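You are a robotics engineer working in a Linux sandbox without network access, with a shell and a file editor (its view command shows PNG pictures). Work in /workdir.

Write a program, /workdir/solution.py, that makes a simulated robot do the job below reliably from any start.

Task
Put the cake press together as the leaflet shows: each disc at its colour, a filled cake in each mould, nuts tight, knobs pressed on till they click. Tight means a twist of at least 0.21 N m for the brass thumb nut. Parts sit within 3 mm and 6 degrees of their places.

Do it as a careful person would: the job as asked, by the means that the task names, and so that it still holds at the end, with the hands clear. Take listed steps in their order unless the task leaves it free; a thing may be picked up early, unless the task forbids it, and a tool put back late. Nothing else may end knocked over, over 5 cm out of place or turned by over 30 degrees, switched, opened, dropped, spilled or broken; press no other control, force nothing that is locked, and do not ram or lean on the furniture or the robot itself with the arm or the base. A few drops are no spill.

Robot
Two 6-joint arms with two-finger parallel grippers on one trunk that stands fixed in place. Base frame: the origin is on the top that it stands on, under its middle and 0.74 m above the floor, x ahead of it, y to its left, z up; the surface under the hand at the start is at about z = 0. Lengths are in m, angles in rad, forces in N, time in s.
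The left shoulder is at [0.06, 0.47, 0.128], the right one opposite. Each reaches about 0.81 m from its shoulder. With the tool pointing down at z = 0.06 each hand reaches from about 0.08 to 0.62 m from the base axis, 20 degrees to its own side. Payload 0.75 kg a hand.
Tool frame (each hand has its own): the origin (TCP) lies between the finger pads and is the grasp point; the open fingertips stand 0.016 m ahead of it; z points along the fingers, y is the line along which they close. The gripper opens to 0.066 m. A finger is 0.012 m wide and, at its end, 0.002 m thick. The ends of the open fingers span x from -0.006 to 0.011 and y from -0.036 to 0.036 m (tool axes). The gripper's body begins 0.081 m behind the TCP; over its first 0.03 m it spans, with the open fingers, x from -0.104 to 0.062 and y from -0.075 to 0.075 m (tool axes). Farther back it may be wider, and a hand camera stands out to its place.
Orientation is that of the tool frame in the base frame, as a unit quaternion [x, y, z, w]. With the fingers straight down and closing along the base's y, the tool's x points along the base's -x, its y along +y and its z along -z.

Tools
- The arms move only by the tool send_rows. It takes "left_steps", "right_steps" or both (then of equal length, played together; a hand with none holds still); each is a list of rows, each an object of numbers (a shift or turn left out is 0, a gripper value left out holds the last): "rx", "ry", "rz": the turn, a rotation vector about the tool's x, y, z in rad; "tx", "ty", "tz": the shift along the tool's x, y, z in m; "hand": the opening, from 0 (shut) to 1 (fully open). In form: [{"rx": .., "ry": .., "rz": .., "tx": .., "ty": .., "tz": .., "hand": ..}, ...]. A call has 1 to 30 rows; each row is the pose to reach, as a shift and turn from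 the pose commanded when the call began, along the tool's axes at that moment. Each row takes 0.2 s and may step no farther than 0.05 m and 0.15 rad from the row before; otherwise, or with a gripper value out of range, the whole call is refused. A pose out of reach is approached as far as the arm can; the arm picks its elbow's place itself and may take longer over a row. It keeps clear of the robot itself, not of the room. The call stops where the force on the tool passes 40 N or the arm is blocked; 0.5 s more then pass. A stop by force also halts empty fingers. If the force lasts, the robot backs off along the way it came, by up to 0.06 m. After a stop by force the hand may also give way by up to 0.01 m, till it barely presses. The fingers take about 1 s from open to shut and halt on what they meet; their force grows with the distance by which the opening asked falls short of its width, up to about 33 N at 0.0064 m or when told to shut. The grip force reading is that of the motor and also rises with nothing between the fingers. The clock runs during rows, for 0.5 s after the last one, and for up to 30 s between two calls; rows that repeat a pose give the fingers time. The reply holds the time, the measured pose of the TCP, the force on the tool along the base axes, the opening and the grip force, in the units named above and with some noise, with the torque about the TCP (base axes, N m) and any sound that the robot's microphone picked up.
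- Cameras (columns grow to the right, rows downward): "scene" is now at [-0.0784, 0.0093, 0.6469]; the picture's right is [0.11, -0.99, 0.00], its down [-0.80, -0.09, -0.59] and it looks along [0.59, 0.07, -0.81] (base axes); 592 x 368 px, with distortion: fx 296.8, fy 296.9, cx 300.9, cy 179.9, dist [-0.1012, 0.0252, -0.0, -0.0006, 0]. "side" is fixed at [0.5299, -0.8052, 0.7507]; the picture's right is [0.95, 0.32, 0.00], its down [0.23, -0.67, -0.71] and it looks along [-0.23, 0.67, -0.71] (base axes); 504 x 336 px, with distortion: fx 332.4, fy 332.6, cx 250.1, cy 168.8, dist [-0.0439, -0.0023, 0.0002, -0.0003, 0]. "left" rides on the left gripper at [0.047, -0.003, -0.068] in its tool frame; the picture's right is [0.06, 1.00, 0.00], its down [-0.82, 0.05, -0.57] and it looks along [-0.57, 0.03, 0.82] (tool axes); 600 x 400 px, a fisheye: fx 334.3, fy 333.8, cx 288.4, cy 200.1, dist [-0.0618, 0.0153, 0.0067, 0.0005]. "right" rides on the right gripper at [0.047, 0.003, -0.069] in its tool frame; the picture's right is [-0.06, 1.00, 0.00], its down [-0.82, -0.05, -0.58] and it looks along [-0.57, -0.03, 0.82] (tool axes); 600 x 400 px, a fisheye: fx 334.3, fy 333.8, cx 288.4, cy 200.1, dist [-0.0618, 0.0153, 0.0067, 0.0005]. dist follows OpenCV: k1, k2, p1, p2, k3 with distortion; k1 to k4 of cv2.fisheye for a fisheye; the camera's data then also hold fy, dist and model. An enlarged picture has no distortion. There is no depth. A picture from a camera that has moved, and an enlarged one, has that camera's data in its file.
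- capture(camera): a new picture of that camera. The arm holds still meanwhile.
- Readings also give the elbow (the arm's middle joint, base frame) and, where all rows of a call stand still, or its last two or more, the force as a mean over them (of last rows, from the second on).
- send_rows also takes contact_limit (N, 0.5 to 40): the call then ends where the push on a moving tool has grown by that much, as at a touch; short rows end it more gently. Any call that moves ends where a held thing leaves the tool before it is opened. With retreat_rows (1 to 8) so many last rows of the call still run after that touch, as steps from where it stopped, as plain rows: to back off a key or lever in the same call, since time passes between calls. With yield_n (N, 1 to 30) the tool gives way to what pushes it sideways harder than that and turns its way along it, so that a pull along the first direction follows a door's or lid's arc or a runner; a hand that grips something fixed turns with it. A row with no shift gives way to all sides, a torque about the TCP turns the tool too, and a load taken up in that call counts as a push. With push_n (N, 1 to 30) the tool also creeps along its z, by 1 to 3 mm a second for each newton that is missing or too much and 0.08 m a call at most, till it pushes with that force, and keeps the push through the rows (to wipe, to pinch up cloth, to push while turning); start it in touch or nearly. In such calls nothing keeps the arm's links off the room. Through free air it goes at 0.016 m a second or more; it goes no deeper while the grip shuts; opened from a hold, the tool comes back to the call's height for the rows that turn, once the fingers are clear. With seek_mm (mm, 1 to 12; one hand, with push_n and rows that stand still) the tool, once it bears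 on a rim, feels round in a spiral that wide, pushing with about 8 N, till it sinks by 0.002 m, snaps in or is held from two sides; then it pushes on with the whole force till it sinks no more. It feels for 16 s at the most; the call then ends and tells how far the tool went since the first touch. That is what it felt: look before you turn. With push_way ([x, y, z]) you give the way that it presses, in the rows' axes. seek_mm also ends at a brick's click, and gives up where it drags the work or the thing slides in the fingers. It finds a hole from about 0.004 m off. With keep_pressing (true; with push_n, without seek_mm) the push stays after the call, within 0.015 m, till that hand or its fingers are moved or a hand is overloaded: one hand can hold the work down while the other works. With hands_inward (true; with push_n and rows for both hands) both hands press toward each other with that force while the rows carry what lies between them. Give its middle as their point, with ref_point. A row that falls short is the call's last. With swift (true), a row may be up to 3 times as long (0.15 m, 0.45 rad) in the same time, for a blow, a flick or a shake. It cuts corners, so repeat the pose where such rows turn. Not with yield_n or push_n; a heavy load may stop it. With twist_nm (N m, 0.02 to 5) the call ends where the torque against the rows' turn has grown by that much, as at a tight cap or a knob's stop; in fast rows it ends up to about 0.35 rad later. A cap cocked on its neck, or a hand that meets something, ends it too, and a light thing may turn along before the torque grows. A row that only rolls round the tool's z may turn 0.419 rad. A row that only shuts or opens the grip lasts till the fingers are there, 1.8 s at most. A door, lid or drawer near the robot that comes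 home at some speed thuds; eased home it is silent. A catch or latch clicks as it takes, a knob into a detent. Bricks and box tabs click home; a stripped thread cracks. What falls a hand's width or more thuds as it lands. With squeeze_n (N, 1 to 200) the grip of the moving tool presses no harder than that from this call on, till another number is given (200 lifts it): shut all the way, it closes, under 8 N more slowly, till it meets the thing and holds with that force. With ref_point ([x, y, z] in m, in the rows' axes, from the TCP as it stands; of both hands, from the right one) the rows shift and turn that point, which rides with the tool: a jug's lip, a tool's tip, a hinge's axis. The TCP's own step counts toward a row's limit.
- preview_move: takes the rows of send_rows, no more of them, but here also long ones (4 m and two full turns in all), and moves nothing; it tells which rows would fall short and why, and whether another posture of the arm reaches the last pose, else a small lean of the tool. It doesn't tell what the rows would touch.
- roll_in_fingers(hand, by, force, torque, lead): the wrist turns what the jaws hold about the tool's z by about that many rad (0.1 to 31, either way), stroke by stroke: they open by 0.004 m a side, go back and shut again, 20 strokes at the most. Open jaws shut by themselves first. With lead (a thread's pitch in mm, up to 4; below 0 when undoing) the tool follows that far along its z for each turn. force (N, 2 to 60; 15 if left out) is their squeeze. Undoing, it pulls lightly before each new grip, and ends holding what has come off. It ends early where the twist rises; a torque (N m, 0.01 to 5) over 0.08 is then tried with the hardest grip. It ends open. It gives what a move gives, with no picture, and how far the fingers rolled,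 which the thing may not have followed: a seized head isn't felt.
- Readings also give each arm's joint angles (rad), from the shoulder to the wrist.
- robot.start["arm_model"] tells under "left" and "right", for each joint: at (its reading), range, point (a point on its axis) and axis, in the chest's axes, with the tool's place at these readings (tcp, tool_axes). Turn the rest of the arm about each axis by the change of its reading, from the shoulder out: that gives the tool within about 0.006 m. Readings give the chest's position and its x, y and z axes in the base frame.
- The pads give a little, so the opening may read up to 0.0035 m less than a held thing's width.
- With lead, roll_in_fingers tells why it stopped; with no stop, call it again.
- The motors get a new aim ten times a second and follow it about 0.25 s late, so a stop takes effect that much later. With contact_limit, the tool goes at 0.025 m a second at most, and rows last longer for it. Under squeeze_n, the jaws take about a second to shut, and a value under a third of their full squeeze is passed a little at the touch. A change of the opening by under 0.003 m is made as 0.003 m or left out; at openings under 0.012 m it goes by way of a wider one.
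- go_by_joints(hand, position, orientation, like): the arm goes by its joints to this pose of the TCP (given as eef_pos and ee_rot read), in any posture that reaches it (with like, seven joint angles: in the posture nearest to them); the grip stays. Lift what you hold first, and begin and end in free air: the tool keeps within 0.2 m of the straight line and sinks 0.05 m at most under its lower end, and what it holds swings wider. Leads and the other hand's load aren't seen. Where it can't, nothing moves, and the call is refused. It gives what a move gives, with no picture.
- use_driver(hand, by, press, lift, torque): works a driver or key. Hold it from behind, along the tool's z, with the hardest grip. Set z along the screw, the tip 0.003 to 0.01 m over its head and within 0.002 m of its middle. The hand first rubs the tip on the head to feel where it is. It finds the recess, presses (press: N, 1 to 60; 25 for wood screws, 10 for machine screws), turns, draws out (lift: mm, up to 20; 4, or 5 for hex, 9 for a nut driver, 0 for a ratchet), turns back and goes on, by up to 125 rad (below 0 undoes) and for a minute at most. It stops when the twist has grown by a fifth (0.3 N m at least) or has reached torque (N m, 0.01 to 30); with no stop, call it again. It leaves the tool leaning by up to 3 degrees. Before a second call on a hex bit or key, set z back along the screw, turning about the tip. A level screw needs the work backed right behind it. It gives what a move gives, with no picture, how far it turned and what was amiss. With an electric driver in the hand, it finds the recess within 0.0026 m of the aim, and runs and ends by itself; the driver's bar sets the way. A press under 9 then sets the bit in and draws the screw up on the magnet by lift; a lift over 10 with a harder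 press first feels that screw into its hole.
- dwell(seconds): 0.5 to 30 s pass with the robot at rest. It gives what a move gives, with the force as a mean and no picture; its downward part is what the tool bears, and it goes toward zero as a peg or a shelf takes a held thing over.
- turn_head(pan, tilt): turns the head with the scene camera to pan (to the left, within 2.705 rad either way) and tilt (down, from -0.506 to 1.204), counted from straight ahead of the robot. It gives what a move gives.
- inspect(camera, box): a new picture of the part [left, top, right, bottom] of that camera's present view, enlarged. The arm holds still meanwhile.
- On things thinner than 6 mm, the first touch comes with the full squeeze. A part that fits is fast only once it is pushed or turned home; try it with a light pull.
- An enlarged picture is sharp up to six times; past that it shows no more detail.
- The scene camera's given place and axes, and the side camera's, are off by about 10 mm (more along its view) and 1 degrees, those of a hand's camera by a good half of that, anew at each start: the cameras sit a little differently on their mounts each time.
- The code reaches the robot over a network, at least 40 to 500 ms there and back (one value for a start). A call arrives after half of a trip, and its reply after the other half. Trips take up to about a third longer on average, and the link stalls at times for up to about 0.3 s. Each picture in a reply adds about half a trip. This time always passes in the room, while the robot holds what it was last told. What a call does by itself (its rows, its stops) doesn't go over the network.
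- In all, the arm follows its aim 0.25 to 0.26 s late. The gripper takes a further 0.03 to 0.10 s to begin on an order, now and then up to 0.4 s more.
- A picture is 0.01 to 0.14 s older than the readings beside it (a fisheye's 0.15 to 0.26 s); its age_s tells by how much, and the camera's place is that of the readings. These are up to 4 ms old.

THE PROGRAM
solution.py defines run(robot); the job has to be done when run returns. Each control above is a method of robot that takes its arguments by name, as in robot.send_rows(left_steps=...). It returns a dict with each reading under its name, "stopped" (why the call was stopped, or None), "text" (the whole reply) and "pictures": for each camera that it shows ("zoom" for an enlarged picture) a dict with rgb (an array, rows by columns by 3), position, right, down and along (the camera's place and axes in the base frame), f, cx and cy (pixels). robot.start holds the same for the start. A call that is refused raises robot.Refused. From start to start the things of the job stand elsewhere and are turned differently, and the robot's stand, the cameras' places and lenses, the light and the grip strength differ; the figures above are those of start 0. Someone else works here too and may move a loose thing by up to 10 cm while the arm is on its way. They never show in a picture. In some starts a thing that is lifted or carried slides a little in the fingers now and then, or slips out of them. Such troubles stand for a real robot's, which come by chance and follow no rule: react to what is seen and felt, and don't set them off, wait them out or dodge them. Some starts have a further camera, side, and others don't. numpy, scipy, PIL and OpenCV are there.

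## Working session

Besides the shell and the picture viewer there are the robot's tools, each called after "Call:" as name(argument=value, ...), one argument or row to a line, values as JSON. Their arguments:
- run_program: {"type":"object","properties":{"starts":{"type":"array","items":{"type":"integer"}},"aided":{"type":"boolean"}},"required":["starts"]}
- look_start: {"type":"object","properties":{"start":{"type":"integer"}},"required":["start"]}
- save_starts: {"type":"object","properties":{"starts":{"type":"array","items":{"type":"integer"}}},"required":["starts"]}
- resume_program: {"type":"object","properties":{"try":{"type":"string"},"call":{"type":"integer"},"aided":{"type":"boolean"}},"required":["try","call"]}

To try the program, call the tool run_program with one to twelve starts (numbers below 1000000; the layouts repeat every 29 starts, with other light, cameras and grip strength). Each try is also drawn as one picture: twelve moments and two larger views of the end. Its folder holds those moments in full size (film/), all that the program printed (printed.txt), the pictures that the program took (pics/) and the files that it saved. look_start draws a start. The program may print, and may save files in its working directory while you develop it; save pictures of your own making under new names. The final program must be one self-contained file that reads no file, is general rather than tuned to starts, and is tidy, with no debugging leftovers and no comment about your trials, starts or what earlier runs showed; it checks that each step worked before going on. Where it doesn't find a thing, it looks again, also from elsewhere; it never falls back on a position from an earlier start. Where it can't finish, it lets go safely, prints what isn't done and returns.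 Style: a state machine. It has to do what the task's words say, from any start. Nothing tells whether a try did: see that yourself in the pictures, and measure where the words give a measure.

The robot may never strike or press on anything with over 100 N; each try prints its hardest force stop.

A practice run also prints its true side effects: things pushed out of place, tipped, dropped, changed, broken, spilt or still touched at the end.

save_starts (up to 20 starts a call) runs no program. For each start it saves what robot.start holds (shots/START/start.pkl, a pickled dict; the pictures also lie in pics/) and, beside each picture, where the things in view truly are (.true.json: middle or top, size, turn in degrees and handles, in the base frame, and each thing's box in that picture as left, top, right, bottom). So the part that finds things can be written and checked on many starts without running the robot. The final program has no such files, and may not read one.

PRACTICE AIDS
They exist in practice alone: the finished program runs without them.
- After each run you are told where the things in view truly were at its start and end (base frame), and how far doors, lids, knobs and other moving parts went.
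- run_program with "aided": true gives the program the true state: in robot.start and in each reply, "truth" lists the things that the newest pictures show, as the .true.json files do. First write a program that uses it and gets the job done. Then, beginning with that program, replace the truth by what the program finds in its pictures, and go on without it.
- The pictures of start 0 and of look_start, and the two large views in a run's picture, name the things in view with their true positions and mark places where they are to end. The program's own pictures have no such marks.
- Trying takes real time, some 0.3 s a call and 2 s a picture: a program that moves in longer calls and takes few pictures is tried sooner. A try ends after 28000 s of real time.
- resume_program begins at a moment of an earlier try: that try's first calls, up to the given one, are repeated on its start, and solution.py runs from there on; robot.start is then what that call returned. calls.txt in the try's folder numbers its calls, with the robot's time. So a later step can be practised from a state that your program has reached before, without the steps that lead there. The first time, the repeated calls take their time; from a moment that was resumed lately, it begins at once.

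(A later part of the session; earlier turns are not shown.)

```bash
cd /workdir && cat src/40_arm.py src/50_bench.py
```

```text
# ---------------------------------------------------------------------------
# The arms
# ---------------------------------------------------------------------------

UPPER_ARM = np.array([0.05955, 0.0, 0.3])
FOREARM = 0.3
HAND = 0.1997
REACH = 0.598
JOINT_LOW = np.array([-3.0, -1.75, 0.4, -3.0, 0.25, -2.98])
JOINT_HIGH = np.array([3.0, 1.19, 3.05, 3.0, 2.1, 2.98])
SIDEWAYS = np.array([0.0, 1.0, 0.0])
JOINT_AXES = np.array([UP, SIDEWAYS, SIDEWAYS, UP, SIDEWAYS, UP])
LINKS = np.array([0 * UP, UPPER_ARM, FOREARM * UP, 0 * UP, 0 * UP, HAND * UP])
STIFFNESS = np.array([43.0, 265.0, 227.0, 78.0, 37.0, 10.4])       # N m for each rad off the aim
SOFTNESS = np.array([8.0, 2.8, 1.4, 8.0, 7.0, 20.0]) * 1e-3        # rad of sag for each N m of weight
PLAY = np.array([2.2, 11.0, 7.0, 2.2, 3.0, 4.5]) * 1e-3            # rad lost to friction
PLAY_UNDER_LOAD = np.array([0.0, 1.2, 0.0, 0.0, 0.0, 0.0]) * 1e-3  # more rad for each N m
DROOP = np.array([0.0, 2.0, 0.0, 0.0, 0.0, 0.0]) * 1e-3             # rad beyond the softness
FULL_OPENING = 0.066
LEAST_TURN = np.array([0.5, 0.8, 0.8, 1.2, 1.2, 2.0]) * 1e-3        # rad worth a push
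ROW_KEYS = ("tx", "ty", "tz", "rx", "ry", "rz")


def turns_about(axis, angles):
    """The rotation matrices about one axis for an array of angles."""
    cross = np.cross(np.eye(3), axis)
    angles = np.asarray(angles)[..., None, None]
    return np.eye(3) + np.sin(angles) * cross + (1 - np.cos(angles)) * (cross @ cross)


def joint_frames(joints):
    """The frames of the six joints and of the tool, from the shoulder, for one posture or many."""
    joints = np.asarray(joints)
    frames = np.tile(np.eye(4), (*joints.shape[:-1], 7, 1, 1))
    turn = np.eye(3)
    for index, (axis, link) in enumerate(zip(JOINT_AXES, LINKS)):
        turn = turn @ turns_about(axis, joints[..., index])
        frames[..., index, :3, :3] = frames[..., index + 1, :3, :3] = turn
        frames[..., index + 1, :3, 3] = frames[..., index, :3, 3] + turn @ link
    return frames


def joints_at(tool):
    """The joint angles, elbow up, for one or many poses of the tool from the shoulder."""
    x, y, z = np.moveaxis(tool[..., :3, 3] - HAND * tool[..., :3, 2], -1, 0)
    upper, crook = length(UPPER_ARM), np.arctan2(UPPER_ARM[0], UPPER_ARM[2])
    bend = np.arccos(np.clip((x * x + y * y + z * z - upper ** 2 - FOREARM ** 2) / (2 * upper * FOREARM), -1, 1))
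    raised = np.arctan2(FOREARM * np.sin(bend), upper + FOREARM * np.cos(bend))
    waist, shoulder, elbow = np.arctan2(y, x), np.arctan2(np.hypot(x, y), z) - raised - crook, bend + crook
    rest = turns_about(SIDEWAYS, -shoulder - elbow) @ turns_about(UP, -waist) @ tool[..., :3, :3]
    return np.stack([waist, shoulder, elbow, np.arctan2(rest[..., 1, 2], rest[..., 0, 2]),
                     np.arccos(np.clip(rest[..., 2, 2], -1, 1)), np.arctan2(rest[..., 2, 1], -rest[..., 2, 0])], -1)


def levers(frames, point):
    """How each joint's turn moves a point that rides on it."""
    axes = np.einsum("nij,nj->ni", frames[:6, :3, :3], JOINT_AXES)
    return np.cross(axes, point - frames[:6, :3, 3])


def gravity_torques(joints, load):
    """What the links' weight and a load at the tool (kg) ask of each joint."""
    frames = joint_frames(joints)
    places = frames[:, :3, 3]
    masses = ((0.8, 0.7 * places[2], 2),
              (0.74, places[2] + 0.63 * (places[4] - places[2]), 3),
              (0.9, apply(frames[6], [-0.012, 0, -0.1]), 6),
              (load, places[6], 6))
    torques = np.zeros(6)
    for mass, centre, count in masses:
        torques[:count] -= 9.81 * mass * levers(frames, centre)[:count, 2]
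    return torques


class Setback(Exception):
    """A step did not have the result it should."""


def finger_edges(opening):
    """The edges of both fingers as the hand's camera sees them, in the tool's frame."""
    shape = Shape(1.0)
    corners = np.array([(18.5, 24.8, -36), (8.3, 1.9, 15.6), (8.3, 0, 15.8), (-1.7, 0, 15.8), (-20.6, 5.3, -37)])
    for side in (-1, 1):
        finger = (corners + (0, opening / MM / 2, 0)) * (1, side, 1)
        for start, end in zip(finger, finger[1:]):
            shape.line(start, end)
    return shape


class Geometry:
    """Where an arm's tool and camera truly are for given readings, learnt from pictures.

    The errors are those of the camera's mount, the joints' zeros, their give under load
    and the shoulder's pose, six numbers each.
    """

    SPREAD = np.repeat([0.008, 0.012, 0.04, 0.04, 0.001, 0.003, 0.002, 0.003], 3)
    NOISE = np.repeat([0.0005, 0.002], 3)

    def __init__(self, shoulder, mount):
        self.shoulder, self.given_mount = shoulder, mount
        self.errors, self.expected = np.zeros(24), np.zeros(24)
        self.certainty = np.diag(1 / self.SPREAD)
        self.sightings = []

    @property
    def mount(self):
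        return self.given_mount @ nudged(np.eye(4), self.errors[:6])

    @property
    def base(self):
        return nudged(self.shoulder, self.errors[18:])

    @property
    def zeros(self):
        return self.errors[6:12]

    def slack(self, joints, load):
        return self.zeros + self.errors[12:18] * gravity_torques(joints, load)

    def tool_at(self, joints, load):
        return self.base @ joint_frames(joints + self.slack(joints, load))[6]

    def readings_for(self, joints, load):
        return joints - self.slack(joints, load)

    def learn_mount(self, pictures):
        """Finds the camera's mount from pictures of the fingers, each with their opening."""
        def placing(twist):
            return inverse(self.given_mount @ nudged(np.eye(4), twist))

        shapes = [(view, finger_edges(opening)) for view, opening in pictures]
        outlines = [Outline(view, shape.points, shape.tangents, placing) for view, shape in shapes]
        shifts = span(0.016, 0.001)
        trials = twists(x=shifts, y=shifts, z=span(0.03, 0.003))
        score = sum(outline.thinned(80).likeness(trials, 3) for outline in outlines)
        twist, covariance = fit(outlines, trials[score.argmax()], self.SPREAD[:6], (8, 6, 5, 4, 3, 2, 2, 2))
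        if np.mean([outline.matched(twist).mean() for outline in outlines]) < 0.5:
            raise Setback("the fingers were not found in the hand's picture")
        self.errors[:6] = self.expected[:6] = twist
        self.certainty[:6, :6] = whitening(covariance + np.diag((self.NOISE / 10) ** 2))

    def learn(self, joints, camera, covariance):
        """Takes in one more measured pose of the camera."""
        self.sightings.append((joints, camera, whitening(covariance + np.diag(self.NOISE ** 2))))

        def misfit(errors):
            self.errors = errors
            gaps = [weight @ difference(inverse(seen) @ self.tool_at(read, 0) @ self.mount, np.eye(4))
                    for read, seen, weight in self.sightings]
            return np.concatenate(gaps + [self.certainty @ (errors - self.expected)])

        self.errors = least_squares(misfit, self.errors, x_scale=self.SPREAD, max_nfev=6).x


def whitening(covariance):
    return np.linalg.inv(np.linalg.cholesky(covariance))


class Arm:
    """One arm. Its aims allow for sag and friction; its poses and joints are the true ones."""

    def __init__(self, robot, hand):
        self.robot, self.hand = robot, hand
        self.side = np.sign(SHOULDERS[hand][1])
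        self.shoulder = upright(*np.array(SHOULDERS[hand]) * MM, 0.128)
        self.held = None      # a part, with its pose in the tool's frame
        self.command = None   # the pose last commanded, from the shoulder
        self.drift = np.eye(4)
        self.read(robot.start)
        given = View(robot.start["pictures"][hand]).given
        self.geometry = Geometry(self.shoulder, inverse(self.shoulder @ self.read_pose) @ given)

    def read(self, reply):
        matrix = Rotation.from_quat(reply[self.hand + "_ee_rot"]).as_matrix()
        self.read_pose = inverse(self.shoulder) @ pose(matrix, reply[self.hand + "_eef_pos"])
        self.readings = joints_at(self.read_pose)
        self.opening = reply[self.hand + "_gripper_width"]
        self.squeeze = reply[self.hand + "_gripper_force"]
        return reply

    @property
    def load(self):
        return self.held.kind.mass if self.held else 0.0

    @property
    def joints(self):
        return self.readings + self.geometry.slack(self.readings, self.load)

    @property
    def base(self):
        return self.drift @ self.geometry.base

    @property
    def limits(self):
        return np.array([JOINT_LOW, JOINT_HIGH]) + self.geometry.zeros

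    @property
    def tool(self):
        return self.base @ joint_frames(self.joints)[6]

    def joints_for(self, tool):
        return joints_at(inverse(self.base) @ tool)

    def aim(self, joints, sense):
        """The command that brings the joints there as they turn in the given senses."""
        readings = self.geometry.readings_for(joints, self.load)
        torques = gravity_torques(readings, self.load)
        play = PLAY + PLAY_UNDER_LOAD * np.abs(torques)
        return joint_frames(readings - DROOP - SOFTNESS * torques + sense * play)[6]

    def relax(self):
        """Commands the arm to stay where it is without pressing on anything."""
        aim = self.aim(self.joints, 0)
        goal = self.shoulder @ aim
        self.read(self.robot.go_by_joints(hand=self.hand, position=goal[:3, 3].tolist(),
                                          orientation=Rotation.from_matrix(goal[:3, :3]).as_quat().tolist()))
        self.command = aim

    def send(self, aims, opening=None, **options):
        """Sends one row for each aim; an aim of None holds the command."""
        if self.command is None:
            self.relax()
        rows = []
        for aim in aims:
            step = np.eye(4) if aim is None else inverse(self.command) @ aim
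            rows.append(dict(zip(ROW_KEYS, difference(step, np.eye(4)).tolist())))
            if opening is not None:
                rows[-1]["hand"] = float(np.clip(opening / FULL_OPENING, 0, 1))
        reply = self.read(self.robot.send_rows(**{self.hand + "_steps": rows}, **options))
        if reply["stopped"] or "push_n" in options or "out of reach" in reply["text"]:
            self.command = None
        elif aims[-1] is not None:
            self.command = aims[-1]
        return reply

    def follow(self, path):
        """Moves smoothly through joint angles that lie close together."""
        path = np.vstack([self.joints, np.clip(path, *self.limits)])
        tools = joint_frames(path)[:, 6]
        steps = np.array([difference(after, before) for before, after in zip(tools, tools[1:])])
        turns = np.abs(np.diff(path, axis=0))
        times = np.r_[0, np.cumsum(np.maximum.reduce([length(steps[:, :3]) / 0.022, length(steps[:, 3:]) / 0.075,
                                                      turns.max(1) / 0.075]) + 1e-9)]
        count = int(max(times[-1], 20 * np.sqrt(min(turns.sum(0).max(), 1)))) + 1
        if count > 28:
            half = np.searchsorted(times, times[-1] / 2)
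            self.follow(path[1:half + 1])
            self.follow(path[half + 1:])
            return
        share = np.linspace(0, 1, count + 1)
        rows = np.array([np.interp(share ** 2 * (3 - 2 * share) * times[-1], times, angles) for angles in path.T]).T
        senses = np.sign(np.diff(rows, axis=0)) * (turns.sum(0) > LEAST_TURN)
        aims = [self.aim(joints, sense) for joints, sense in zip(rows[1:], senses)]
        reply = self.send(aims + [aims[-1], self.aim(rows[-1], 0)], swift=True)
        if reply["stopped"]:
            raise Setback(f"the {self.hand} arm was stopped: {reply['stopped']}")

    def move_straight(self, goal):
        start = self.tool
        way = difference(goal, start)
        way[3:] *= np.abs(way[3:]) > 0.004
        count = int(max(length(way[:3]) / 0.01, length(way[3:]) / 0.03)) + 1
        self.follow([self.joints_for(nudged(start, way * (step + 1) / count)) for step in range(count)])

    def settle(self, goal, tolerance, tries=5):
        """Moves to the goal again and again till the tool is that close beside it."""
        for _ in range(tries):
            error = difference(goal, self.tool)
            if length(error[:2]) < tolerance and abs(error[2]) < tolerance + 0.6 * MM and length(error[3:]) < 0.012:
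                return
            self.move_straight(goal)
        if length(difference(goal, self.tool)[:3]) > tolerance + 0.003:
            raise Setback(f"the {self.hand} hand does not get where it should")

    def push(self, tool, force):
        """Pushes from that pose of the tool with about that force."""
        joints = self.joints_for(tool)
        frames = joint_frames(joints)
        torques = levers(frames, frames[6, :3, 3]) @ force
        sense = np.clip(torques / min(1, 0.3 * length(force)), -1, 1)
        return self.send([self.aim(joints + torques / STIFFNESS, sense)] * 3)

    def sink_till_touch(self, depth=0.3):
        """Lets the tool sink under a light push till it rests on something, or by the depth."""
        start, sunk = self.tool, 0.0
        while sunk < depth:
            self.push(shifted(start, -sunk * UP), -3 * UP)
            before, sunk = sunk, start[2, 3] - self.tool[2, 3]
            if sunk < before + MM:
                return

    def roll(self, angle, step, sink=0.0, **options):
        """Turns the last joint by the angle, a step in each row, while the tool sinks."""
        joints, count = self.joints, int(abs(angle) / step) + 1
        turns = self.joints_for(shifted(self.tool, -sink * UP)) - joints
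        turns[5] = angle
        sense = np.sign(turns) * (np.abs(turns) > LEAST_TURN)
        return self.send([self.aim(joints + turns * (row + 1) / count, sense) for row in range(count)],
                         swift=True, **options)

    def open(self, opening):
        self.send([None] * 2, opening, squeeze_n=200)

    def pinch(self, opening):
        """Closes to the opening in small steps, so that the fingers do not overshoot on something soft."""
        for steps in (3, 2, 1, 0):
            self.open(opening + steps * 0.0035)

    def shut(self, force):
        self.send([None] * 4, 0.0, squeeze_n=force)

    def grips(self, width):
        return 0.75 * width - 0.002 < self.opening < width + 0.002 and self.squeeze > 0.6

    def capture(self):
        return View(self.robot.capture(camera=self.hand)["pictures"][self.hand])

    def look(self):
        """A picture from the hand, with its true pose and the fingers masked."""
        view = self.capture()
        view.camera = self.tool @ self.geometry.mount
        points = finger_edges(self.opening).points
        mask = np.zeros(view.blocked.shape, np.uint8)
        for side in (-1, 1):
            finger = points[side * points[:, 1] > 0]
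            root = [(x, side * (self.opening / 2 + y), -0.055) for x in (-0.029, 0.027) for y in (0.005, 0.03)]
            pixels = view.project(apply(self.tool, np.vstack([finger, root])))
            cv2.fillConvexPoly(mask, cv2.convexHull(np.int32(pixels)), 1)
        view.blocked = cv2.dilate(mask, np.ones((11, 11))) > 0
        return view


# ---------------------------------------------------------------------------
# What stands where on the table
# ---------------------------------------------------------------------------

class Bench:
    """The plate, the fixtures and the parts, as last seen."""

    def __init__(self, robot):
        self.robot = robot
        self.stand = Thing(STAND, np.eye(4))
        self.plate = None
        self.marks = []
        self.furniture = [self.stand, Thing(WALL, np.eye(4))]
        self.loose = []
        self.seated = {}
        self.head_error = np.eye(4)

    @property
    def fixtures(self):
        return [*self.furniture, self.plate, *self.seated.values()]

    @property
    def things(self):
        return self.fixtures + self.loose

    @property
    def complete(self):
        return not any(self.missing(kind) for kind in KINDS)

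    def seat_of(self, kind, index):
        return self.plate.frame @ upright(0, kind.places[index] * MM, kind.seat)

    def missing(self, kind):
        """How many parts of a kind are neither in place nor known to lie on the table."""
        return len(kind.places) - sum(thing.kind is kind for thing in self.things)

    def enlarged(self, box):
        view = View(self.robot.inspect(camera="scene", box=[int(edge) for edge in box])["pictures"]["zoom"])
        view.camera = self.head_error @ view.given
        return view

    def overview(self):
        """The table from above, pieced together from enlarged pictures of the head's camera."""
        size = View(self.robot.start["pictures"]["scene"]).size
        corners = [np.array(corner) * size * 0.317 for corner in itertools.product(range(3), repeat=2)]
        tiles = [self.enlarged([*corner, *(corner + 0.365 * size)]) for corner in corners]
        if self.plate is None:
            self.find_plate(from_above(tiles))
            for tile in tiles:
                tile.camera = self.head_error @ tile.given
        return from_above(tiles)

    def find_plate(self, plan):
        """Finds the plate and, by it and the feet of the arms, how the head's camera truly sits."""
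        shifts = span(0.045, 0.003)
        trials = twists(x=shifts, y=shifts, z=span(0.024, 0.008), rz=span(3 * DEG, DEG))
        motion, match, _ = register([self.stand], plan, upright(0.06, 0), (0.03, 0.03, 0.02, 0, 0, 0.03),
                                    trials=trials, blur=3)
        camera = inverse(motion) @ plan.camera

        bluish = (plan.rgb * plan.gain) @ (-1, 0, 1) > 0
        cover = cv2.blur(np.float32(bluish & ~plan.blocked), (320, 100))
        row, column = np.unravel_index(cover.argmax(), cover.shape)
        x, y, _ = plan.on_level([column, row], 0.016)[0]
        shifts = span(0.03, 0.003)
        trials = twists(x=shifts, y=shifts, rz=span(20 * DEG, DEG))
        plate = measure(Thing(PLATE, upright(x + 0.007, y)), plan, (0.03, 0.03, 0.02, 0.03, 0.03, 0.3),
                        trials=trials, blur=3, tries=3)
        if min(match, plate.match) < 0.3:
            raise Setback("the base plate was not found")

        x, y, _ = apply(inverse(motion), plate.place)
        placings = ((self.stand.moved(motion), lambda twist: inverse(nudged(camera, twist[:6]))),
                    (plate, lambda twist: inverse(nudged(camera, twist[:6]))
                     @ upright(x + twist[6], y + twist[7], 0, twist[8])))
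        outlines, pixels = [], []
        for thing, placing in placings:
            edges = visible_edges(thing, plan, ())
            pixels.append(plan.project(edges[:, :3]))
            outlines.append(Outline(plan, apply(inverse(thing.frame), edges[:, :3]),
                                    edges[:, 3:] @ thing.frame[:3, :3], placing))
        spread = np.array([0.03] * 8 + [1.0])
        twist = least_squares(lambda twist: np.concatenate(
            [(outline.pixels(twist) - seen).ravel() for outline, seen in zip(outlines, pixels)]
            + [twist / spread]), np.zeros(9)).x
        twist, _ = fit(outlines, twist, spread, (5, 4, 3, 3, 2, 2, 1.5))
        self.head_error = nudged(camera, twist[:6]) @ inverse(plan.camera)
        self.plate = Thing(PLATE, upright(x + twist[6], y + twist[7], 0, twist[8]))

    def read_marks(self, plan):
        patches = [[(MARK_X, y + aside, 16) for aside in range(-12, 13, 4)] for y in STATIONS]
        self.marks = [colour_at(plan, apply(self.plate.frame, np.array(patch) * MM)) for patch in patches]

    def find_leaflet(self, plan):
        """The leaflet is the largest pale patch behind the plate; its lower edge is on the table."""
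        colours = plan.rgb * plan.gain
        pale = (colours[..., 2] > 0.78 * colours[..., 1]) & (colours[..., 1] > 0.5)
        pale = cv2.morphologyEx(np.uint8(pale), cv2.MORPH_CLOSE, np.ones((5, 5)))
        xs, ys = np.arange(self.plate.place[0] + 0.08, TABLE[1, 0], MM), np.arange(*TABLE[:, 1], MM)
        grid = np.dstack([*np.meshgrid(xs, ys, indexing="ij"), np.zeros((len(xs), len(ys)))])
        cover = cv2.blur(sample(np.float32(pale), plan.project(grid)), (420, 1))
        rows = np.nonzero(cover.max(1) > 0.9)[0]
        if len(rows):
            middle = ys[cover[rows[0]:rows[0] + 10].sum(0).argmax()]
            frame = pose(rotation([0, LEAFLET_LEAN, 0]), [xs[rows[0]], middle, 0])
            self.furniture.append(Thing(LEAFLET, frame))

    def find_tray(self):
        """The tray lies under the row of cakes."""
        cakes = np.array([part.place[:2] for part in self.loose if part.kind is CAKE])
        if len(cakes) == len(CAKE.places):
            way = np.linalg.svd(cakes - cakes.mean(0))[2][0]
            self.furniture.append(Thing(TRAY, upright(*cakes.mean(0), 0, np.arctan2(way[1], way[0]))))

    def confirms(self, plan, part):
        """Whether the plan shows the part where it is thought to be."""
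        seen = measure(part, plan, (0.002, 0.002, 0, 0, 0, 0), self.things)
        return seen.match > 0.5 and length(seen.place - part.place) < 0.003

    def take_stock(self, plan):
        """Adds what the plan shows of the missing parts, the best matches first."""
        found = [part for kind in KINDS if self.missing(kind)
                 for part in find_upright(plan, kind, self.fixtures)]
        for part in sorted(found, key=lambda part: -part.match):
            core = apply(part.frame, [0, 0, 0.006])
            free = all(thing.distance(core) > 0.008 for thing in self.things if thing.shape is not TRAY)
            if free and self.missing(part.kind):
                self.loose.append(part)
```

```bash
cd /workdir && cat src/60_plan.py
```

```text
# ---------------------------------------------------------------------------
# Planning grasps and ways
# ---------------------------------------------------------------------------

DOWNWARD = np.diag([-1.0, 1.0, -1.0])
PAD = np.array([0.002, 0.0, 0.012])   # the middle of what the fingers grip with, in the tool's frame
TIP = 0.0158
TIP_MIDDLE = np.array([0.0033, 0.0, TIP])
AMPLE = 0.016                         # more clearance than this is no better
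HOVER = 0.025
DETOUR = 4.0                          # what setting a part down on the way costs
LEANS = np.array([0, 10, -10, 20, -20, 30, -30, 40]) * DEG
BRACE_PAD = np.array([0.002, 0.0, 0.005])
BRACE_LEAN = 83 * DEG
BRACE_HEIGHT = 0.128                  # of the pads, with the fingers just over the bar


def balls_in(xs, ys, zs, radius):
    """Balls (x, y, z, radius) that fill a box given in millimetres."""
    axes = [np.linspace(low + 0.7 * radius, high - 0.7 * radius, max(2, round((high - low) / radius / 1.5)))
            for low, high in (xs, ys, zs)]
    return np.array([(*centre, radius) for centre in itertools.product(*axes)]) * MM


def finger_balls():
    """Balls on the skin of one finger, with y counted from the inner face of its tip."""
    heights = (-60, -48, -37, -15, 15)
    sides = ((-29, -27, -20.6, -12.8, -1.7), (27, 27, 18.7, 14.4, 8.3), (6, 6, 6, 4, 1), (28, 28, 26, 16, 1.5))
    balls = []
    for z in (15, 10, 4, -3, -10, -18, -27, -37, -48, -60):
        back, front, inner, outer = (np.interp(z, heights, side) for side in sides)
        for x in np.linspace(back, front, int((front - back) / 9) + 2):
            balls += [(x, y, z, 0.8) for y in np.linspace(inner, outer, int((outer - inner) / 12) + 2)]
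    return np.array(balls) * MM


FINGER_BALLS = finger_balls()
RAIL = ((-32, 31), (-75, 75), (-102, -70))
BRACKET = ((-102, -30), (-24, 24), (-140, -84))
BRACKET_END = ((-120, -90), (-24, 24), (-140, -98))
LENS = ((28, 62), (-15, 15), (-100, -65))
HAND_BALLS = np.vstack([balls_in(*RAIL, 12), balls_in(*BRACKET, 14), balls_in(*BRACKET_END, 14), balls_in(*LENS, 9),
                        np.array([(0, 0, z, 42) for z in (-130, -165, -200)]) * MM])
HAND_CORNERS = np.array([(62, 0, -65), (30, 0, -40), *itertools.product((-45, 0, 45), (-100, 100), [-70])]) * MM
GRIPPER = (Shape().box(*RAIL).box(*BRACKET).box(*BRACKET_END).box(*LENS).cylinder(42, -240, -100)
           .box((-29, 27), (-45, 45), (-70, -37)).box((-21, 19), (-43, 43), (-37, -15))
           .box((-13, 15), (-33, 33), (-15, 0)).box((-7, 12), (-25, 25), (0, 16)))


def part_balls(part):
    """Balls that fill a part, in the frame that its pose is given in."""
    balls = [balls_in(*(box.T / MM), 6) for box in part.shape.boxes]
    for _, _, radius, low, high, _ in part.shape.cylinders:
        for z in np.linspace(low, high, int((high - low) / 0.012) + 2):
            rim = Shape(12).circle(radius / MM, z / MM).points
            balls.append(np.c_[rim, np.zeros(len(rim))])
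    balls = np.vstack(balls)
    return np.c_[apply(part.frame, balls[:, :3]), balls[:, 3]]


def gripper_balls(opening):
    finger = FINGER_BALLS + (0, opening / 2, 0, 0)
    return np.vstack([finger, finger * (1, -1, 1, 1), HAND_BALLS])


def clearances(arm, postures, balls, obstacles):
    """How far balls that ride on the tool, and the forearm, stay from the obstacles."""
    frames = arm.base @ joint_frames(postures)
    tools, elbows, wrists = frames[:, 6], frames[:, None, 2, :3, 3], frames[:, None, 4, :3, 3]
    forearms = wrists + np.linspace(0.1, 1, 8)[:, None] * (elbows - wrists)
    centres = np.hstack([balls[:, :3] @ tools[:, :3, :3].transpose(0, 2, 1) + tools[:, None, :3, 3], forearms])
    radii = np.r_[balls[:, 3], np.full(8, 0.042)]
    gaps = np.where(radii > 0.005, centres[..., 2] - radii, 2 * AMPLE)
    middles = centres.mean(0)
    sweeps = length(centres - middles).max(0) + radii
    for thing in obstacles:
        near = thing.distance(middles) < sweeps + 2 * AMPLE
        if near.any():
            gaps[:, near] = np.minimum(gaps[:, near], thing.distance(centres[:, near]) - radii[near])
    return np.minimum(gaps.min(1), 2 * AMPLE)


def within_reach(arm, tools):
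    """Which poses of the tool the arm can take without coming too near its own shoulder."""
    wrists = ((inverse(arm.base) @ tools) @ (0, 0, -HAND, 1))[..., :3]
    joints, (low, high) = arm.joints_for(tools), arm.limits
    read = joint_frames(joints - arm.geometry.zeros)[..., 6, :3, :]
    corners = HAND_CORNERS @ read[..., :3].swapaxes(-1, -2) + read[..., None, :, 3]
    clear = (length(corners[..., :2]) > 0.08) | (corners[..., 2] > 0.06)
    return ((length(wrists) < REACH) & (length(wrists[..., :2]) > 0.1)
            & ((low < joints) & (joints < high)).all(-1) & clear.all(-1))


def grip_on(kind, lean):
    """The tool's pose in the frame of a part that it holds at that lean."""
    pad = PAD * (kind not in (CAKE, NUT), 0, 1)
    across = upright(0, 0, kind.hold + TIP - PAD[2], np.pi / 2 * (kind is BAR))
    return across @ pose(rotation([0, -lean, 0]) @ DOWNWARD) @ pose(place=-pad)


@dataclass
class Stance:
    """A pose of the tool at a part, and the poses that lead away from it into free air."""

    arm: Arm
    way: np.ndarray
    opening: float
    cost: float

    @property
    def tool(self):
        return self.way[0]

    @property
    def gate(self):
        return self.way[-1]


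def upward(rise):
    return np.outer((0, 0.012, 0.006 + rise / 2, rise), UP)


def best_stance(arm, tools, shifts, openings, obstacles):
    """Of the tool's poses, the one with the most room and the least twist of the wrist, or None."""
    ways = np.array([[shifted(tool, shift) for shift in shifts] for tool in tools])
    ways = ways[within_reach(arm, ways).all(1)]
    if not len(ways):
        return None
    postures = arm.joints_for(ways)
    strain = 0.25 * np.abs(postures[:, 0, 5]) + 0.5 * np.abs(postures[:, 0, 3])
    best = None
    for narrowing, opening in enumerate(np.minimum(openings, FULL_OPENING)):
        if best is None or best.cost > 2 * narrowing:
            room = clearances(arm, postures.reshape(-1, 6), gripper_balls(opening), obstacles).reshape(len(ways), -1)
            costs = strain + 2 * narrowing + 12 * np.maximum(1 - room[:, 1:].min(1) / AMPLE, 0) ** 2
            costs[room.min(1) < 0.001] = np.inf
            if costs.min() < (best.cost if best else np.inf):
                best = Stance(arm, ways[costs.argmin()], opening, costs.min())
    return best


def headings(kind):
    """The turns about a part's axis that leave it looking the same."""
    return [upright(0, 0, 0, angle * DEG) for angle in range(0, 360, 180 if kind is BAR else 10)]


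def pick_stance(arm, part, lean, obstacles):
    kind = part.kind
    tools = [part.frame @ heading @ grip_on(kind, lean) for heading in headings(kind)]
    rise = kind.height - kind.hold + HOVER
    return best_stance(arm, tools, upward(rise), kind.width + np.array([0.014, 0.007]), obstacles)


def place_stance(arm, kind, goal, final, grip, obstacles):
    goal = shifted(goal, final * kind.fall * UP)
    tools = [goal @ heading @ grip for heading in headings(kind)]
    rise = kind.entry + 0.012 - goal[2, 3] if final else HOVER
    return best_stance(arm, tools, upward(rise), kind.width + np.array([0.012, 0.007]), obstacles)


def brace_stance(arm, bench, index):
    """How the arm holds a plunger's rod from the front, with its fingertips just over the bar."""
    rod = bench.seated[PLUNGER, index]
    turn = rotation([0, -BRACE_LEAN, 0]) @ DOWNWARD
    tools = [bench.plate.frame @ upright(0, STATIONS[index] * MM, BRACE_HEIGHT, heading) @ pose(turn, -turn @ BRACE_PAD)
             for heading in span(30 * DEG, 5 * DEG)]
    shifts = [(0, 0, 0), (-0.015, 0, 0.015)] + [(-0.042, arm.side * y, 0.015) for y in np.linspace(0, 0.2, 6)]
    return best_stance(arm, tools, shifts, [0.03], [thing for thing in bench.things if thing is not rod])


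@dataclass
class Transfer:
    """One trip of a part in one hand: to its seat (final), or to a free spot for a new grip."""

    part: Thing
    lean: float
    pick: Stance
    goal: np.ndarray
    final: bool
    cost: float
    brace: Stance = None


def with_brace(things, brace):
    return things + [Thing(GRIPPER, tool) for tool in (brace.way if brace else ())]


def perched(part, seat):
    """Whether a nut or a knob rests on its stud or rod already."""
    return part.kind.perch > 0 and length(part.place - seat[:3, 3]) < part.kind.perch + 0.005


def free_spots(bench, part, count=6):
    """Places on the table with room round them, well within the reach of both arms."""
    spots = np.array(list(itertools.product(np.arange(0.04, 0.5, 0.01), span(0.25, 0.01), [0.005])))
    room = np.min([thing.distance(spots) for thing in bench.things if thing is not part], 0)
    stretch = np.max([length(spots[:, :2] - np.array(shoulder) * MM) for shoulder in SHOULDERS.values()], 0)
    costs = np.where(room > 0.042, np.maximum(stretch, 0.54) - 2 * np.minimum(room, 0.075), np.inf)
    chosen = []
    while len(chosen) < count and costs.min() < np.inf:
        chosen.append(spots[costs.argmin()])
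        costs[length(spots - chosen[-1]) < 0.05] = np.inf
    return [upright(x, y) for x, y, _ in chosen]


def plan_transfer(arms, bench, parts, index, failures):
    """The first trip of the cheapest way for one of the parts to its seat, or None.

    failures counts how often each grip, as a lean and an arm, has gone wrong.
    """
    kind = parts[0].kind
    seat = bench.seat_of(kind, index)
    parts = [part for part in parts if length(part.place[:2] - seat[:2, 3]) < 0.03] or parts
    grips = list(itertools.product(LEANS, arms))
    braces = {arm: brace_stance(other, bench, index) for arm, other in (arms, arms[::-1]) if kind is KNOB}

    def others(part):
        return [thing for thing in bench.things if thing is not part]

    @cache
    def taking(lean, arm, part, standing):
        return pick_stance(arm, standing, lean, others(part))

    @cache
    def seating(lean, arm):
        if (kind is NUT and lean) or (kind is KNOB and not braces[arm]):
            return None
        return place_stance(arm, kind, seat, True, grip_on(kind, lean), with_brace(bench.things, braces.get(arm)))

    def cheapest(start, end, care, limit):
        """The cost, and the lean and first stance, of the best trip between two places that is under the limit."""
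        first = None
        for lean, arm in grips:
            cost = care * abs(lean) * (1 + 2 * abs(lean)) + 2 * failures[lean, arm]
            there = cost < limit and end(lean, arm)
            here = there and cost + there.cost < limit and start(lean, arm)
            if here and cost + here.cost + there.cost < limit:
                limit, first = cost + here.cost + there.cost, (lean, here)
        return limit, first

    best, limit = None, np.inf
    care = 5 if kind is CAKE else 12
    for part in parts:
        start = seating if perched(part, seat) else partial(taking, part=part, standing=part)
        limit, first = cheapest(start, seating, care, limit)
        if first:
            best = Transfer(part, *first, seat, True, limit, braces.get(first[1].arm))
    for part in parts if kind not in (CAKE, BAR) else ():
        for spot in free_spots(bench, part) if limit > DETOUR + 0.5 else ():
            at_spot = partial(taking, part=part, standing=replace(part, frame=spot))
            onward, second = cheapest(at_spot, seating, care, limit - DETOUR - 0.5)
            cost, first = cheapest(partial(taking, part=part, standing=part), at_spot, 5, limit - DETOUR - onward - 0.5)
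            if first and second:
                limit = cost + DETOUR + onward
                best = Transfer(part, *first, spot, False, limit)
    return best


def climb(arm, tool, height):
    """Joint angles that raise the tool to a height, drawing it in where the reach runs out."""
    postures = []
    for z in np.linspace(0, max(height - tool[2, 3], 0), 12):
        local = inverse(arm.base) @ shifted(tool, z * UP)
        wrist = apply(local, -HAND * UP)
        excess = length(wrist[:2]) - np.sqrt(max(REACH ** 2 - wrist[2] ** 2, 0.01))
        postures.append(joints_at(shifted(local, -max(excess, 0) * unit(wrist * (1, 1, 0)))))
    return np.array(postures)


def plan_way(arm, goal, obstacles):
    """Joint angles that take the tool up, across and down to the goal, no higher than needed."""
    start = arm.tool
    balls = gripper_balls(arm.opening)
    if arm.held:
        balls = np.vstack([balls, part_balls(arm.held)])
    ways = []
    for height in np.arange(max(start[2, 3], goal[2, 3]), 0.4, 0.015):
        up, down = climb(arm, start, height), climb(arm, goal, height)[::-1]
        across = np.linspace(up[-1], down[0], int(np.abs(down[0] - up[-1]).max() / 0.02) + 2)
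        room = clearances(arm, across, balls, obstacles)
        ends = clearances(arm, np.vstack([up, down]), balls, obstacles)
        ways.append((min(room.min(), ends.min() + AMPLE), np.vstack([up, across, down])))
        if room.min() > 1.2 * AMPLE:
            break
    room, way = max(ways, key=lambda way: way[0])
    if room < 0.006:
        raise Setback(f"no clear way for the {arm.hand} arm")
    return way
```

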